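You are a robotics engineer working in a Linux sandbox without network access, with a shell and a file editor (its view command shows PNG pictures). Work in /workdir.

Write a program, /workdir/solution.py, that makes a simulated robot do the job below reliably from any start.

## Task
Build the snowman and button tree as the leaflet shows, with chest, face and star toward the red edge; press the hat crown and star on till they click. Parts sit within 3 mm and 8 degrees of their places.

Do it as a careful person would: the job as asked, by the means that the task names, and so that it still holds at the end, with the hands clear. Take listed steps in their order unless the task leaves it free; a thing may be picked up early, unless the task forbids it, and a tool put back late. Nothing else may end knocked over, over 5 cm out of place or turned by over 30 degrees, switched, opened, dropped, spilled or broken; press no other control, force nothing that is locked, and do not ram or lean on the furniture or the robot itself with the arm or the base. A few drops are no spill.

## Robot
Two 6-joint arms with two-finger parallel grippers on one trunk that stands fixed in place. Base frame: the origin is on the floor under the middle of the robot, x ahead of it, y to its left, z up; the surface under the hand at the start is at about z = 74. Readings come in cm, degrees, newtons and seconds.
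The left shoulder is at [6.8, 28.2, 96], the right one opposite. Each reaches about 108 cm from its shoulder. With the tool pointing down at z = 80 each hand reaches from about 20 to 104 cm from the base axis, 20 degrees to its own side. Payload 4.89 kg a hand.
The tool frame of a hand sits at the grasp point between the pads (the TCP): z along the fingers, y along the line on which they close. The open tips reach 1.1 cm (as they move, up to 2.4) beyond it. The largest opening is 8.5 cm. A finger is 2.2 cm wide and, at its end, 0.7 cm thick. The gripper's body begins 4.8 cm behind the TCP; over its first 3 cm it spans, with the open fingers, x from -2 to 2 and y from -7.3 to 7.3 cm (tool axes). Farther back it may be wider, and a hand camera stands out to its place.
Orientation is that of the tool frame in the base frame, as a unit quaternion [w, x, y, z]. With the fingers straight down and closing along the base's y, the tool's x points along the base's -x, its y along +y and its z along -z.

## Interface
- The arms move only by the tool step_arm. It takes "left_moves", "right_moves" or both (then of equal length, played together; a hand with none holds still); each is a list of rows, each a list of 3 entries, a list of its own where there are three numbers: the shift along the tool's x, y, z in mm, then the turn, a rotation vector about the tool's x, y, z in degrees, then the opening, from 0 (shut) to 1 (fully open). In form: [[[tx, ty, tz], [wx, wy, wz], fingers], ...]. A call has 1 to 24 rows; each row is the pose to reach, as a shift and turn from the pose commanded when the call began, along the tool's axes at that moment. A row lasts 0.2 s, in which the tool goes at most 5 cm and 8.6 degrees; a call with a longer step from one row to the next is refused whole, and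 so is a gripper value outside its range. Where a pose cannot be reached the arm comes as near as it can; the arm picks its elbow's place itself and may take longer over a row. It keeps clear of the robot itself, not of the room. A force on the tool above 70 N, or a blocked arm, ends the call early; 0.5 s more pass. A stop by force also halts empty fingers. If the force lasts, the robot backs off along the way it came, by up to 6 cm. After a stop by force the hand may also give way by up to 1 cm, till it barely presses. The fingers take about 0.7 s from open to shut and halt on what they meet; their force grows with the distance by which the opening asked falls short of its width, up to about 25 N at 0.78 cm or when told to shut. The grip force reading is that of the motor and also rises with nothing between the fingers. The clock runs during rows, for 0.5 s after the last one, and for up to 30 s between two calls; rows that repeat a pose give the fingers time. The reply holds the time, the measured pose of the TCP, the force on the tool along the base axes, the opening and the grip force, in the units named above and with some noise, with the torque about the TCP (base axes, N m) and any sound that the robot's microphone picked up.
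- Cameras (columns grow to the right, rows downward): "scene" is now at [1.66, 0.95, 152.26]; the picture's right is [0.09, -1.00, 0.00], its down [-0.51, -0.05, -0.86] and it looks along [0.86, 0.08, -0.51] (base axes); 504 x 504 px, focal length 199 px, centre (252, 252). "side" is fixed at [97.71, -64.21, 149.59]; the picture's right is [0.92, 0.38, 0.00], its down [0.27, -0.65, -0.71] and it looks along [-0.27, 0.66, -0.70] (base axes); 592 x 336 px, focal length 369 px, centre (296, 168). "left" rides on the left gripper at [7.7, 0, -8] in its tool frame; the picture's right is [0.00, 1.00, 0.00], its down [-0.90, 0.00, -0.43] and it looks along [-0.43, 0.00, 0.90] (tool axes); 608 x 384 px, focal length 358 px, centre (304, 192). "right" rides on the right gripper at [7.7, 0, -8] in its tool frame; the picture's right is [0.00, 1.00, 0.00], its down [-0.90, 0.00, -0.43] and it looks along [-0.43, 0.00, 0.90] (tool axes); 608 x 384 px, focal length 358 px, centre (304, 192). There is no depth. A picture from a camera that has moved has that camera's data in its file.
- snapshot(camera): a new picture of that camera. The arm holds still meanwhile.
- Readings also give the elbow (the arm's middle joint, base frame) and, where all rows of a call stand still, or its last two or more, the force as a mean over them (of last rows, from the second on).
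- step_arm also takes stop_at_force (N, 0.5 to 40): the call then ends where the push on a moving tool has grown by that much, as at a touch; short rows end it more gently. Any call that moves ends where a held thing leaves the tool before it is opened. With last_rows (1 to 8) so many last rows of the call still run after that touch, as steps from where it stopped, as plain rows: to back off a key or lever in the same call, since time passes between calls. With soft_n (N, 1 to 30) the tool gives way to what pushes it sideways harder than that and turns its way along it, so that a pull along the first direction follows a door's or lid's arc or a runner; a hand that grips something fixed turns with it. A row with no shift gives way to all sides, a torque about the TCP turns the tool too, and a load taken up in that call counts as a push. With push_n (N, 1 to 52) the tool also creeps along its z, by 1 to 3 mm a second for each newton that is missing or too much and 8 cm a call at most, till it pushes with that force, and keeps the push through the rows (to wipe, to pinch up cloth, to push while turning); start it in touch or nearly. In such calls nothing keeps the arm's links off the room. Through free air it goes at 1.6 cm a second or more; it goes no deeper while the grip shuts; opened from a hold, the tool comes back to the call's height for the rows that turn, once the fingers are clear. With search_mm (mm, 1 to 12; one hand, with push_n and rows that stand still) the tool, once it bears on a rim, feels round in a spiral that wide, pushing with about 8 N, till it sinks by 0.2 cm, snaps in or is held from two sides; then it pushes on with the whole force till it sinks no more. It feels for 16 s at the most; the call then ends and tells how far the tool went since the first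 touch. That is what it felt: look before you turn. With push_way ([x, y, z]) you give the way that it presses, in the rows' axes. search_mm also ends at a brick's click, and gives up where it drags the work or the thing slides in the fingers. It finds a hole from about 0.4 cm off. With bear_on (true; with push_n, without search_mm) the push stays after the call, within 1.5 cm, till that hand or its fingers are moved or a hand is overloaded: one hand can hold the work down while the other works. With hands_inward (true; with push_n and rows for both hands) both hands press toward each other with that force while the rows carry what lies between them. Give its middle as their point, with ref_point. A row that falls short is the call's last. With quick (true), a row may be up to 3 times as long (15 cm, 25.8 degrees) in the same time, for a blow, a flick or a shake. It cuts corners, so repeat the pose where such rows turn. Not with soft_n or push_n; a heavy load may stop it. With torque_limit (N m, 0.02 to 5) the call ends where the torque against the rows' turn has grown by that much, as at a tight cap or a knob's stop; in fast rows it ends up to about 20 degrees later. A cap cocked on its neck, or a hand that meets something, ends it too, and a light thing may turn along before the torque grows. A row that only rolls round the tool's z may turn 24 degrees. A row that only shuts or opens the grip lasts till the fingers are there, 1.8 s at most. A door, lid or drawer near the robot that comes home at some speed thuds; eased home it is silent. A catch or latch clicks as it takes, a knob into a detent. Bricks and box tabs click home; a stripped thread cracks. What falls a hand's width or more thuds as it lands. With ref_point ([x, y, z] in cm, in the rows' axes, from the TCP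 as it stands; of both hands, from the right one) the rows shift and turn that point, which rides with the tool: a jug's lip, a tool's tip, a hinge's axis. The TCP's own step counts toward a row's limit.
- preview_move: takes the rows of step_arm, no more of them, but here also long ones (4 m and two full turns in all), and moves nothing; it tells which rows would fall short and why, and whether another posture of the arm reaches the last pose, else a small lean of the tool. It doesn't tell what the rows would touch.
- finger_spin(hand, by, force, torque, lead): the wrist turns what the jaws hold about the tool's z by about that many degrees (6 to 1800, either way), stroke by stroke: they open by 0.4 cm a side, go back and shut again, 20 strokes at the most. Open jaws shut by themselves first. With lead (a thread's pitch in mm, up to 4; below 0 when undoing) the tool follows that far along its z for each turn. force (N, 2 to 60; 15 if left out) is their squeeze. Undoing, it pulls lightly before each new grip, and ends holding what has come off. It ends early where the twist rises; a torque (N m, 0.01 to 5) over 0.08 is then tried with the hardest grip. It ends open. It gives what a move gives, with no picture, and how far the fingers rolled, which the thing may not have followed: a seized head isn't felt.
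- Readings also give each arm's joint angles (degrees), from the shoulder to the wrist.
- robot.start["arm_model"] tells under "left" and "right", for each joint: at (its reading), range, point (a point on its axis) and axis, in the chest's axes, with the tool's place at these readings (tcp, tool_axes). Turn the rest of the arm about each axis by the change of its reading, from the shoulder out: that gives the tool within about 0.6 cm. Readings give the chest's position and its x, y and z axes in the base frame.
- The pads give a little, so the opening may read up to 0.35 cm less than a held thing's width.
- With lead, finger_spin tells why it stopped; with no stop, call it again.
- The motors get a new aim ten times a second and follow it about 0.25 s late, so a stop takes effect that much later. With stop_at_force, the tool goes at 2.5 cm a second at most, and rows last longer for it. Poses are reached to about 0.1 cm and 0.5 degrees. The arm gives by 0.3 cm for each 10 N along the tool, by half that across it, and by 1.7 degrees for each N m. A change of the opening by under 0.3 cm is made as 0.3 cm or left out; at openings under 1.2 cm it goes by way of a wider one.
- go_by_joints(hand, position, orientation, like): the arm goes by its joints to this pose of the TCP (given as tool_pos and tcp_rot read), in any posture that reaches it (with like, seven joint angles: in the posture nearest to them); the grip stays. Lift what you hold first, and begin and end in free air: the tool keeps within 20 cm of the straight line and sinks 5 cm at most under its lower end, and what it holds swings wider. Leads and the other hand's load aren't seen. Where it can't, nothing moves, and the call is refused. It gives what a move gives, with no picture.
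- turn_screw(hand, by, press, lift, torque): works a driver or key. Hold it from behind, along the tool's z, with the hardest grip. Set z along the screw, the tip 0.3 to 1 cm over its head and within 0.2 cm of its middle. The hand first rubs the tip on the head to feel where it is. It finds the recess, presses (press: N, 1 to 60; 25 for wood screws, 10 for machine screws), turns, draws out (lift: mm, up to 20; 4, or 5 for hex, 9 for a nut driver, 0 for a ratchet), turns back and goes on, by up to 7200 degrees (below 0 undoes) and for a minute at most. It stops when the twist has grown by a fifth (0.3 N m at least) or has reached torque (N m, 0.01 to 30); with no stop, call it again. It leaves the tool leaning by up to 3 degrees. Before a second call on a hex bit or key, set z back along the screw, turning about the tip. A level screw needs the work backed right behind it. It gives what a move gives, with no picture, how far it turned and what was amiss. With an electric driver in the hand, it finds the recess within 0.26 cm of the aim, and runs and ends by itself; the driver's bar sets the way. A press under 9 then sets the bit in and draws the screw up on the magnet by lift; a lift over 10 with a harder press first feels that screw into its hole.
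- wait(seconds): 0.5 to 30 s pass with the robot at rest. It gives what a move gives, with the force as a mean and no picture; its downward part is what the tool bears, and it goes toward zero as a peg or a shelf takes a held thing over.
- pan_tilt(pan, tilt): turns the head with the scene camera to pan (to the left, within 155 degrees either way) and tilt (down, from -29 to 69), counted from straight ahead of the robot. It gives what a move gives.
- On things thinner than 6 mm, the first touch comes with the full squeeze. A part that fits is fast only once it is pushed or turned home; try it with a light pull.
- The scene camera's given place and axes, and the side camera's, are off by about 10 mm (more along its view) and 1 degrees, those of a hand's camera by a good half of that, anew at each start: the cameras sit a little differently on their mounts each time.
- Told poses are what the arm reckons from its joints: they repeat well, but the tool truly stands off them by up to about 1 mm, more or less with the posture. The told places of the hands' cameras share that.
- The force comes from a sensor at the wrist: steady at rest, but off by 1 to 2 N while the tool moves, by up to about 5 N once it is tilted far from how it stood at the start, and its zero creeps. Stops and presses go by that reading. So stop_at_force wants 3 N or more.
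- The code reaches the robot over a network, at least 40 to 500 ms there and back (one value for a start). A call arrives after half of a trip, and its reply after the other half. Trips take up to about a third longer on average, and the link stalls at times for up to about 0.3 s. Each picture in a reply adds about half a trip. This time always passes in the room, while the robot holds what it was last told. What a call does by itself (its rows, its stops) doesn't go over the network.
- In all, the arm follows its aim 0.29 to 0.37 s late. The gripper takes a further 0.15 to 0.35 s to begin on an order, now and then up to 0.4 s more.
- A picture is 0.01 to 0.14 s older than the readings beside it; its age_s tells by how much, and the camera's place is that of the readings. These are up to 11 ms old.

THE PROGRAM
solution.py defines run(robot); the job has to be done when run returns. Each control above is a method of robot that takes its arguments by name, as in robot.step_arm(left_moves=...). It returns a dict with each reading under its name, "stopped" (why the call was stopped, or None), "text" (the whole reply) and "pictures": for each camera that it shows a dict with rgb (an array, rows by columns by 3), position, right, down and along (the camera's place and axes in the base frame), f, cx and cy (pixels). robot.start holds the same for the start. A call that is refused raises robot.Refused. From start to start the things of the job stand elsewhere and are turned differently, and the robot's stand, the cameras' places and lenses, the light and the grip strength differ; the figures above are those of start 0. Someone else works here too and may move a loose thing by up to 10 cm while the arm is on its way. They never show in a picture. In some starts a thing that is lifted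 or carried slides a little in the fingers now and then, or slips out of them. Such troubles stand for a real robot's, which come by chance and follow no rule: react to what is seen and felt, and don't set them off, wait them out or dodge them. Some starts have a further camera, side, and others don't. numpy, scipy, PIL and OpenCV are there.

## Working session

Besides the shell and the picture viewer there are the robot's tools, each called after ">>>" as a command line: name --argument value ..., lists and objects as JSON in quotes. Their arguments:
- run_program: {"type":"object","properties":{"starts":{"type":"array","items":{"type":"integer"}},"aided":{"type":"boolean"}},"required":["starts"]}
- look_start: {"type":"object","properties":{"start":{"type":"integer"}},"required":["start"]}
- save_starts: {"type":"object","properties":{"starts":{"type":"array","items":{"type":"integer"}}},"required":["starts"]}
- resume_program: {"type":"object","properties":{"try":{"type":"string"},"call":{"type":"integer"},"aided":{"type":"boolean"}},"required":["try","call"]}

Start 0 reads:
t: 0.0
left_tool_pos: [69.14, 32.43, 104.27]
left_tcp_rot: [0.0, 0.0, 1.0, 0.0]
left_wrist_force: [0.0, 0.0, 0.0]
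left_torque: [0.0, 0.0, 0.0]
left_finger_gap: 8.52
left_gripper_force: 0.0
left_joint angles: [-3.5, 19.2, 0.0, 82.0, 101.3, 90.0, -3.5]
left_elbow: [20.01, 42.2, 136.1]
right_tool_pos: [65.22, -27.28, 106.12]
right_tcp_rot: [0.001, 0.0, 1.0, -0.002]
right_wrist_force: [0.0, 0.0, 0.0]
right_torque: [0.0, 0.0, 0.0]
right_finger_gap: 8.52
right_gripper_force: 0.0
right_joint angles: [1.3, 14.9, 0.0, 85.0, 100.0, 90.2, 1.3]
right_elbow: [16.91, -41.0, 137.11]
chest position: [-0.0, -0.01, 96.0]
chest axes: [[1.0, 0.0, 0.0], [0.0, 1.0, 0.0], [0.0, 0.0, 1.0]]
head pan, tilt: [5.3, 30.8]
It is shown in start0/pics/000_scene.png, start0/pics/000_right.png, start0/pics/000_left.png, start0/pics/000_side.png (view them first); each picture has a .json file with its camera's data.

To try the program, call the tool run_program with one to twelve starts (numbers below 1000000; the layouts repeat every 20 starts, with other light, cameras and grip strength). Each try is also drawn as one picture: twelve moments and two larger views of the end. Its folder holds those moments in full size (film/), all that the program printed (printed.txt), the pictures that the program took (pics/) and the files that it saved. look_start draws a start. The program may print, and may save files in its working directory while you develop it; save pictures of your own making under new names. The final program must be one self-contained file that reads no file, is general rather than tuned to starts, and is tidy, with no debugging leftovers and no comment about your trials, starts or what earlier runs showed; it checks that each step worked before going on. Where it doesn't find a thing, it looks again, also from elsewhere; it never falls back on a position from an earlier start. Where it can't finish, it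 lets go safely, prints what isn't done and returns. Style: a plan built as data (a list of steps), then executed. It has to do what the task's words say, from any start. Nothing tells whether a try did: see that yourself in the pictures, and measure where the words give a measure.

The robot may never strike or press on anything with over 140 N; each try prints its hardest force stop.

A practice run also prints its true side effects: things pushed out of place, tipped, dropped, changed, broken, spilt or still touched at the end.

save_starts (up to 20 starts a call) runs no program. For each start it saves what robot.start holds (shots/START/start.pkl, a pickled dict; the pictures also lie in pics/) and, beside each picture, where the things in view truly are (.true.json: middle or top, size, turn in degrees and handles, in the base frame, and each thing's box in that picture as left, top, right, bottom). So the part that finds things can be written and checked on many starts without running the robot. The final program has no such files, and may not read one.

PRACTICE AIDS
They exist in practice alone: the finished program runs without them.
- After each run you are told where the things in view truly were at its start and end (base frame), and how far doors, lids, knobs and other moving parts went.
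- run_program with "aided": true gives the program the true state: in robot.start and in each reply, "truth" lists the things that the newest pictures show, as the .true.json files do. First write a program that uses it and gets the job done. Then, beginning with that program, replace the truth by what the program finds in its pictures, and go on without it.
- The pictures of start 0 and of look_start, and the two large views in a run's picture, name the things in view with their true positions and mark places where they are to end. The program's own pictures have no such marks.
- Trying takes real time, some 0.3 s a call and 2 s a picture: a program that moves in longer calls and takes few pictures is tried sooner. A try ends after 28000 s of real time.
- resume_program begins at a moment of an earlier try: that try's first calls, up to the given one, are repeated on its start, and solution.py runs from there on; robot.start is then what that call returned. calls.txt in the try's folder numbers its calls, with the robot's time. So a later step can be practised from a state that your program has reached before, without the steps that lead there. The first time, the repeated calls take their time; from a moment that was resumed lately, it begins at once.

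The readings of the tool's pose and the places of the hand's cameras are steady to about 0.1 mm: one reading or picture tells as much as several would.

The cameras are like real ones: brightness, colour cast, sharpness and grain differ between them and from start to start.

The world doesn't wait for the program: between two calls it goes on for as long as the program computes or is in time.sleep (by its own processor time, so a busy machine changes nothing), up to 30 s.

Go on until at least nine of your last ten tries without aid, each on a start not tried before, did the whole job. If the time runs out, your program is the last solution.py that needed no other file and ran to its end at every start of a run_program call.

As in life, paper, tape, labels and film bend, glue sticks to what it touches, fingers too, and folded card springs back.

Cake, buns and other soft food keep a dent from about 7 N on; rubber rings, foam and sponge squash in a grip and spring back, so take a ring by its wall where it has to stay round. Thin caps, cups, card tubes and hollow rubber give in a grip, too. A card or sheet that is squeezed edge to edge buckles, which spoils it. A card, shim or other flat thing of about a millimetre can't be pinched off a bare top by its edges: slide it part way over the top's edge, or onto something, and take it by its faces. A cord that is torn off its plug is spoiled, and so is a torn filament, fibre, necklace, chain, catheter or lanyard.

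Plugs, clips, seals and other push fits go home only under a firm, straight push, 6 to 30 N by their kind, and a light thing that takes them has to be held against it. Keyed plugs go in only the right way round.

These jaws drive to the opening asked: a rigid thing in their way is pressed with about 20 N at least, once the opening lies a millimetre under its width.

```bash
cd /workdir; ls -laR . | head -60; for f in start0/pics/*.json; do echo $f; cat $f; echo; done; nproc; free -g; python3 -V
```

```text
.:
total 16
drwxr-xr-x  4 agent agent 4096 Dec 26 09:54 .
drwxr-xr-x 22 root  root  4096 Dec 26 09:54 ..
drwxr-xr-x  2 agent agent 4096 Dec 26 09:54 pics
drwxr-xr-x  3 agent agent 4096 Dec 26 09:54 start0

./pics:
total 8
drwxr-xr-x 2 agent agent 4096 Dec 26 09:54 .
drwxr-xr-x 4 agent agent 4096 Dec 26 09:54 ..

./start0:
total 12
drwxr-xr-x 3 agent agent 4096 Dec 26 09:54 .
drwxr-xr-x 4 agent agent 4096 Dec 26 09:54 ..
drwxr-xr-x 2 agent agent 4096 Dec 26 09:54 pics

./start0/pics:
total 1296
drwxr-xr-x 2 agent agent   4096 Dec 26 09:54 .
drwxr-xr-x 3 agent agent   4096 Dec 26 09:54 ..
-rw-r--r-- 1 agent agent    193 Jan  1  1970 000_left.json
-rw-r--r-- 1 agent agent 339674 Jan  1  1970 000_left.png
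-rw-r--r-- 1 agent agent    193 Jan  1  1970 000_right.json
-rw-r--r-- 1 agent agent 263820 Jan  1  1970 000_right.png
-rw-r--r-- 1 agent agent    194 Jan  1  1970 000_scene.json
-rw-r--r-- 1 agent agent 366321 Jan  1  1970 000_scene.png
-rw-r--r-- 1 agent agent    195 Jan  1  1970 000_side.json
-rw-r--r-- 1 agent agent 325240 Jan  1  1970 000_side.png
start0/pics/000_left.json
{"position": [61.44, 32.51, 112.27], "right": [-0.0003, 1.0, 0.0004], "down": [0.9021, 0.0001, 0.4315], "along": [0.4315, 0.0004, -0.9021], "f": 358.4, "cx": 304.0, "cy": 192.0, "age_s": 0.035}
start0/pics/000_right.json
{"position": [57.58, -27.21, 114.13], "right": [-0.0009, 1.0, -0.0027], "down": [0.9018, 0.002, 0.4322], "along": [0.4322, -0.002, -0.9018], "f": 358.4, "cx": 304.0, "cy": 192.0, "age_s": 0.04}
start0/pics/000_scene.json
{"position": [1.66, 0.95, 152.26], "right": [0.0922, -0.9957, 0.0], "down": [-0.5103, -0.0472, -0.8587], "along": [0.8551, 0.0791, -0.5125], "f": 199.1, "cx": 252.0, "cy": 252.0, "age_s": 0.025}
start0/pics/000_side.json
{"position": [97.71, -64.21, 149.59], "right": [0.9241, 0.3821, 0.0], "down": [0.2683, -0.6488, -0.7121], "along": [-0.2721, 0.6581, -0.7021], "f": 368.8, "cx": 296.0, "cy": 168.0, "age_s": 0.04}
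2
               total        used        free      shared  buff/cache   available
Mem:               3           0           3           0           0           3
Swap:              0           0           0
Python 3.13.15
```

View /workdir/start0/pics/000_scene.png

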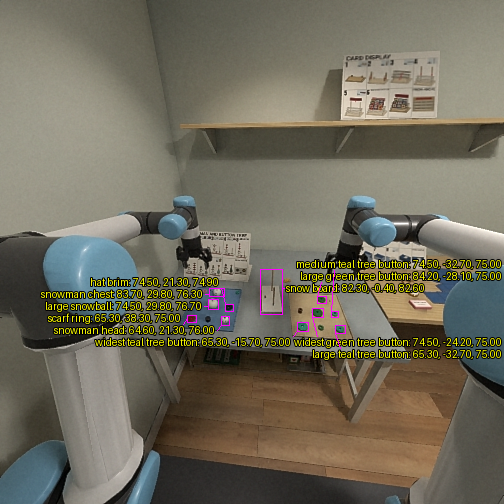

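View /workdir/start0/pics/000_right.png

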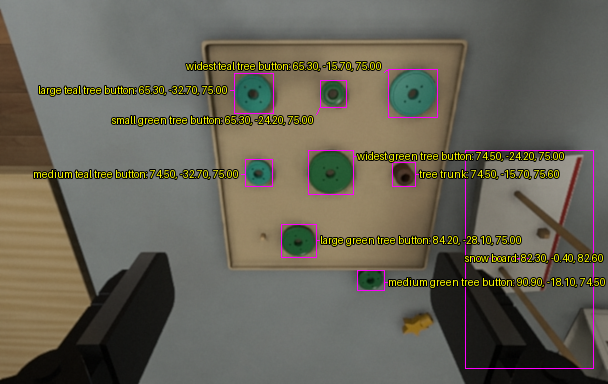

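View /workdir/start0/pics/000_left.png

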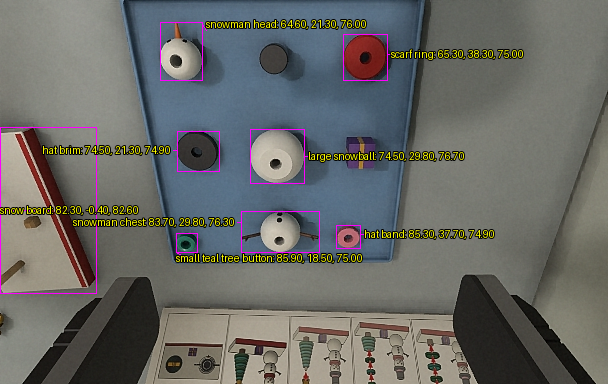

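View /workdir/start0/pics/000_side.png

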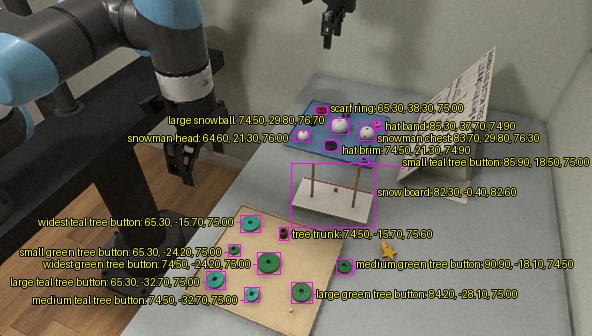

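>>> save_starts --starts '[0,1,2,3,4,5,6,7,8,9,10,11,12,13,14,15,16,17,18,19]'

```text
shots/0: start.pkl, pics/000_scene.true.json, pics/000_right.true.json, pics/000_left.true.json, pics/000_side.true.json
shots/1: start.pkl, pics/000_scene.true.json, pics/000_right.true.json, pics/000_left.true.json, pics/000_side.true.json
shots/2: start.pkl, pics/000_scene.true.json, pics/000_right.true.json, pics/000_left.true.json, pics/000_side.true.json
shots/3: start.pkl, pics/000_scene.true.json, pics/000_right.true.json, pics/000_left.true.json, pics/000_side.true.json
shots/4: start.pkl, pics/000_scene.true.json, pics/000_right.true.json, pics/000_left.true.json, pics/000_side.true.json
shots/5: start.pkl, pics/000_scene.true.json, pics/000_right.true.json, pics/000_left.true.json, pics/000_side.true.json
shots/6: start.pkl, pics/000_scene.true.json, pics/000_right.true.json, pics/000_left.true.json, pics/000_side.true.json
shots/7: start.pkl, pics/000_scene.true.json, pics/000_right.true.json, pics/000_left.true.json, pics/000_side.true.json
shots/8: start.pkl, pics/000_scene.true.json, pics/000_right.true.json, pics/000_left.true.json, pics/000_side.true.json
shots/9: start.pkl, pics/000_scene.true.json, pics/000_right.true.json, pics/000_left.true.json, pics/000_side.true.json
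shots/10: start.pkl, pics/000_scene.true.json, pics/000_right.true.json, pics/000_left.true.json, pics/000_side.true.json
shots/11: start.pkl, pics/000_scene.true.json, pics/000_right.true.json, pics/000_left.true.json, pics/000_side.true.json
shots/12: start.pkl, pics/000_scene.true.json, pics/000_right.true.json, pics/000_left.true.json, pics/000_side.true.json
shots/13: start.pkl, pics/000_scene.true.json, pics/000_right.true.json, pics/000_left.true.json, pics/000_side.true.json
shots/14: start.pkl, pics/000_scene.true.json, pics/000_right.true.json, pics/000_left.true.json, pics/000_side.true.json
shots/15: start.pkl, pics/000_scene.true.json, pics/000_right.true.json, pics/000_left.true.json, pics/000_side.true.json
shots/16: start.pkl, pics/000_scene.true.json, pics/000_right.true.json, pics/000_left.true.json, pics/000_side.true.json
shots/17: start.pkl, pics/000_scene.true.json, pics/000_right.true.json, pics/000_left.true.json, pics/000_side.true.json
shots/18: start.pkl, pics/000_scene.true.json, pics/000_right.true.json, pics/000_left.true.json, pics/000_side.true.json
shots/19: start.pkl, pics/000_scene.true.json, pics/000_right.true.json, pics/000_left.true.json, pics/000_side.true.json
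```

```bash
cd /workdir; ls shots/0 shots/0/pics; cat shots/0/pics/000_right.true.json; echo; cat shots/0/pics/000_left.true.json; echo; python3 -c "
import pickle
s=pickle.load(open('shots/0/start.pkl','rb'))
for k,v in s.items():
    if k=='pictures':
        for c,p in v.items(): print(c,{a:(b if a!='rgb' else b.shape) for a,b in p.items()})
    else: print(k,v)
"; pip list 2>/dev/null
```

```text
shots/0:
pics
start.pkl

shots/0/pics:
000_left.json
000_left.png
000_left.true.json
000_right.json
000_right.png
000_right.true.json
000_scene.json
000_scene.png
000_scene.true.json
000_side.json
000_side.png
000_side.true.json
{"time_s": 0.0, "things": [{"name": "snow board", "centre": [82.3, -0.4, 82.6], "size": [20.0, 11.0, 17.2], "yaw": -176.0, "tilt": 0, "foot_top_z": [74.0, 91.2], "box": [465, 150, 593, 368]}, {"name": "large snowball", "centre": [74.5, 29.8, 76.7], "size": [5.4, 5.4, 4.4], "yaw": -90.0, "tilt": 0, "foot_top_z": [74.5, 78.9]}, {"name": "snowman chest", "centre": [83.7, 29.8, 76.3], "size": [8.6, 4.5, 3.7], "yaw": -90.0, "tilt": 0, "foot_top_z": [74.5, 78.2]}, {"name": "scarf ring", "centre": [65.3, 38.3, 75.0], "size": [4.0, 4.0, 1.0], "yaw": -90.0, "tilt": 0, "foot_top_z": [74.5, 75.5]}, {"name": "snowman head", "centre": [64.6, 21.3, 76.0], "size": [3.6, 4.9, 3.0], "yaw": -90.0, "tilt": 0, "foot_top_z": [74.5, 77.5]}, {"name": "hat brim", "centre": [74.5, 21.3, 74.9], "size": [4.2, 4.2, 0.9], "yaw": -90.0, "tilt": 0, "foot_top_z": [74.5, 75.4]}, {"name": "hat band", "centre": [85.3, 37.7, 74.9], "size": [2.7, 2.7, 0.9], "yaw": -47.0, "tilt": 0, "foot_top_z": [74.5, 75.4]}, {"name": "tree trunk", "centre": [74.5, -15.7, 75.6], "size": [2.2, 2.2, 2.2], "yaw": -90.0, "tilt": 0, "foot_top_z": [74.5, 76.7], "box": [392, 162, 415, 186]}, {"name": "widest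 green tree button", "centre": [74.5, -24.2, 75.0], "size": [5.4, 5.4, 1.1], "yaw": -90.0, "tilt": 0, "foot_top_z": [74.5, 75.6], "box": [308, 150, 353, 194]}, {"name": "widest teal tree button", "centre": [65.3, -15.7, 75.0], "size": [5.0, 5.0, 1.1], "yaw": -90.0, "tilt": 0, "foot_top_z": [74.5, 75.6], "box": [388, 69, 437, 117]}, {"name": "large green tree button", "centre": [84.2, -28.1, 75.0], "size": [4.5, 4.5, 1.1], "yaw": -119.0, "tilt": 0, "foot_top_z": [74.5, 75.6], "box": [281, 224, 316, 257]}, {"name": "large teal tree button", "centre": [65.3, -32.7, 75.0], "size": [4.0, 4.0, 1.1], "yaw": -90.0, "tilt": 0, "foot_top_z": [74.5, 75.6], "box": [234, 73, 273, 113]}, {"name": "medium green tree button", "centre": [90.9, -18.1, 74.5], "size": [3.6, 3.6, 1.1], "yaw": -116.0, "tilt": 0, "foot_top_z": [74.0, 75.1], "box": [357, 270, 384, 290]}, {"name": "medium teal tree button", "centre": [74.5, -32.7, 75.0], "size": [3.2, 3.2, 1.1], "yaw": -90.0, "tilt": 0, "foot_top_z": [74.5, 75.6], "box": [245, 159, 272, 186]}, {"name": "small green tree button", "centre": [65.3, -24.2, 75.0], "size": [2.7, 2.7, 1.1], "yaw": -90.0, "tilt": 0, "foot_top_z": [74.5, 75.6], "box": [320, 80, 346, 107]}, {"name": "small teal tree button", "centre": [85.9, 18.5, 75.0], "size": [2.2, 2.2, 1.1], "yaw": 20.0, "tilt": 0, "foot_top_z": [74.5, 75.6]}]}
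{"time_s": 0.0, "things": [{"name": "snow board", "centre": [82.3, -0.4, 82.6], "size": [20.0, 11.0, 17.2], "yaw": -176.0, "tilt": 0, "foot_top_z": [74.0, 91.2], "box": [0, 127, 96, 293]}, {"name": "large snowball", "centre": [74.5, 29.8, 76.7], "size": [5.4, 5.4, 4.4], "yaw": -90.0, "tilt": 0, "foot_top_z": [74.5, 78.9], "box": [250, 129, 304, 183]}, {"name": "snowman chest", "centre": [83.7, 29.8, 76.3], "size": [8.6, 4.5, 3.7], "yaw": -90.0, "tilt": 0, "foot_top_z": [74.5, 78.2], "box": [241, 211, 319, 252]}, {"name": "scarf ring", "centre": [65.3, 38.3, 75.0], "size": [4.0, 4.0, 1.0], "yaw": -90.0, "tilt": 0, "foot_top_z": [74.5, 75.5], "box": [343, 34, 387, 80]}, {"name": "snowman head", "centre": [64.6, 21.3, 76.0], "size": [3.6, 4.9, 3.0], "yaw": -90.0, "tilt": 0, "foot_top_z": [74.5, 77.5], "box": [160, 22, 202, 80]}, {"name": "hat brim", "centre": [74.5, 21.3, 74.9], "size": [4.2, 4.2, 0.9], "yaw": -90.0, "tilt": 0, "foot_top_z": [74.5, 75.4], "box": [177, 131, 219, 171]}, {"name": "hat band", "centre": [85.3, 37.7, 74.9], "size": [2.7, 2.7, 0.9], "yaw": -47.0, "tilt": 0, "foot_top_z": [74.5, 75.4], "box": [336, 225, 360, 248]}, {"name": "tree trunk", "centre": [74.5, -15.7, 75.6], "size": [2.2, 2.2, 2.2], "yaw": -90.0, "tilt": 0, "foot_top_z": [74.5, 76.7]}, {"name": "widest green tree button", "centre": [74.5, -24.2, 75.0], "size": [5.4, 5.4, 1.1], "yaw": -90.0, "tilt": 0, "foot_top_z": [74.5, 75.6]}, {"name": "widest teal tree button", "centre": [65.3, -15.7, 75.0], "size": [5.0, 5.0, 1.1], "yaw": -90.0, "tilt": 0, "foot_top_z": [74.5, 75.6]}, {"name": "large green tree button", "centre": [84.2, -28.1, 75.0], "size": [4.5, 4.5, 1.1], "yaw": -119.0, "tilt": 0, "foot_top_z": [74.5, 75.6]}, {"name": "large teal tree button", "centre": [65.3, -32.7, 75.0], "size":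 [4.0, 4.0, 1.1], "yaw": -90.0, "tilt": 0, "foot_top_z": [74.5, 75.6]}, {"name": "medium green tree button", "centre": [90.9, -18.1, 74.5], "size": [3.6, 3.6, 1.1], "yaw": -116.0, "tilt": 0, "foot_top_z": [74.0, 75.1]}, {"name": "medium teal tree button", "centre": [74.5, -32.7, 75.0], "size": [3.2, 3.2, 1.1], "yaw": -90.0, "tilt": 0, "foot_top_z": [74.5, 75.6]}, {"name": "small green tree button", "centre": [65.3, -24.2, 75.0], "size": [2.7, 2.7, 1.1], "yaw": -90.0, "tilt": 0, "foot_top_z": [74.5, 75.6]}, {"name": "small teal tree button", "centre": [85.9, 18.5, 75.0], "size": [2.2, 2.2, 1.1], "yaw": 20.0, "tilt": 0, "foot_top_z": [74.5, 75.6], "box": [176, 233, 197, 252]}]}
stopped None
text t: 0.0
left_tool_pos: [69.14, 32.43, 104.27]
left_tcp_rot: [0.0, 0.0, 1.0, 0.0]
left_wrist_force: [0.0, 0.0, 0.0]
left_torque: [0.0, 0.0, 0.0]
left_finger_gap: 8.52
left_gripper_force: 0.0
left_joint angles: [-3.5, 19.2, 0.0, 82.0, 101.3, 90.0, -3.5]
left_elbow: [20.01, 42.2, 136.1]
right_tool_pos: [65.22, -27.28, 106.12]
right_tcp_rot: [0.001, 0.0, 1.0, -0.002]
right_wrist_force: [0.0, 0.0, 0.0]
right_torque: [0.0, 0.0, 0.0]
right_finger_gap: 8.52
right_gripper_force: 0.0
right_joint angles: [1.3, 14.9, 0.0, 85.0, 100.0, 90.2, 1.3]
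right_elbow: [16.91, -41.0, 137.11]
chest position: [-0.0, -0.01, 96.0]
chest axes: [[1.0, 0.0, 0.0], [0.0, 1.0, 0.0], [0.0, 0.0, 1.0]]
head pan, tilt: [5.3, 30.8]
t 0.0
left_tool_pos [69.14, 32.43, 104.27]
left_tcp_rot [0.0, 0.0, 1.0, 0.0]
left_wrist_force [0.0, 0.0, 0.0]
left_torque [0.0, 0.0, 0.0]
left_finger_gap 8.52
left_gripper_force 0.0
left_joint angles [-3.5, 19.2, 0.0, 82.0, 101.3, 90.0, -3.5]
left_elbow [20.01, 42.2, 136.1]
right_tool_pos [65.22, -27.28, 106.12]
right_tcp_rot [0.001, 0.0, 1.0, -0.002]
right_wrist_force [0.0, 0.0, 0.0]
right_torque [0.0, 0.0, 0.0]
right_finger_gap 8.52
right_gripper_force 0.0
right_joint angles [1.3, 14.9, 0.0, 85.0, 100.0, 90.2, 1.3]
right_elbow [16.91, -41.0, 137.11]
chest position [-0.0, -0.01, 96.0]
chest axes [[1.0, 0.0, 0.0], [0.0, 1.0, 0.0], [0.0, 0.0, 1.0]]
head pan, tilt [5.3, 30.8]
scene {'position': array([  1.66,   0.95, 152.26]), 'right': array([ 0.0922, -0.9957,  0.    ]), 'down': array([-0.5103, -0.0472, -0.8587]), 'along': array([ 0.8551,  0.0791, -0.5125]), 'f': 199.1, 'cx': 252.0, 'cy': 252.0, 'age_s': 0.025, 'rgb': (504, 504, 3)}
right {'position': array([ 57.58, -27.21, 114.13]), 'right': array([-9.0e-04,  1.0e+00, -2.7e-03]), 'down': array([0.9018, 0.002 , 0.4322]), 'along': array([ 0.4322, -0.002 , -0.9018]), 'f': 358.4, 'cx': 304.0, 'cy': 192.0, 'age_s': 0.04, 'rgb': (384, 608, 3)}
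left {'position': array([ 61.44,  32.51, 112.27]), 'right': array([-3.e-04,  1.e+00,  4.e-04]), 'down': array([9.021e-01, 1.000e-04, 4.315e-01]), 'along': array([ 4.315e-01,  4.000e-04, -9.021e-01]), 'f': 358.4, 'cx': 304.0, 'cy': 192.0, 'age_s': 0.035, 'rgb': (384, 608, 3)}
side {'position': array([ 97.71, -64.21, 149.59]), 'right': array([0.9241, 0.3821, 0.    ]), 'down': array([ 0.2683, -0.6488, -0.7121]), 'along': array([-0.2721,  0.6581, -0.7021]), 'f': 368.8, 'cx': 296.0, 'cy': 168.0, 'age_s': 0.04, 'rgb': (336, 592, 3)}
arm_model {'left': {'at': [-3.51, 19.23, 0.0, 82.04, 101.28, 89.99, -3.51], 'range': [[-170.0, 170.0], [-95.0, 112.0], [0.0, 0.0], [2.0, 164.0], [-66.0, 273.0], [-170.0, 170.0], [-175.0, 175.0]], 'point': [[6.0, 42.0, 0.0], [6.85, 28.23, 0.0], [6.85, 28.23, 0.0], [20.01, 42.16, 40.13], [58.39, 44.51, 32.47], [59.16, 31.83, 32.47], [69.15, 32.44, 22.47]], 'axis': [[0.0, 0.0, -1.0], [-0.0612, 0.9981, 0.0], [0.0, 0.0, 0.0], [-0.0612, 0.9981, 0.0], [0.0612, -0.9981, 0.0], [0.9981, 0.0612, 0.0002], [-0.0002, 0.0002, 1.0]], 'slides': [False, False, False, False, False, False, False], 'tcp': [69.15, 32.44, 8.26], 'tool_axes': [[-1.0, 0.0, -0.0002], [0.0, 1.0, -0.0002], [0.0002, -0.0002, -1.0]]}, 'right': {'at': [1.34, 14.9, 0.0, 85.05, 100.01, 90.17, 1.3], 'range': [[-170.0, 170.0], [-95.0, 112.0], [0.0, 0.0], [2.0, 164.0], [-66.0, 273.0], [-170.0, 170.0], [-175.0, 175.0]], 'point': [[6.0, -42.0, 0.0], [5.68, -28.2, 0.0], [5.68, -28.2, 0.0], [16.91, -41.04, 41.07], [55.51, -40.14, 34.3], [55.21, -27.44, 34.3], [65.22, -27.24, 24.31]], 'axis': [[0.0, 0.0, 1.0], [-0.0234, 0.9997, 0.0], [0.0, 0.0, 0.0], [-0.0234, 0.9997, 0.0], [0.0234, -0.9997, 0.0], [-0.9997, -0.0234, -0.001], [0.0011, -0.0029, -1.0]], 'slides': [False, False, False, False, False, False, False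], 'tcp': [65.23, -27.28, 10.1], 'tool_axes': [[-1.0, -0.0007, -0.0011], [-0.0007, 1.0, -0.0029], [0.0011, -0.0029, -1.0]]}}
```

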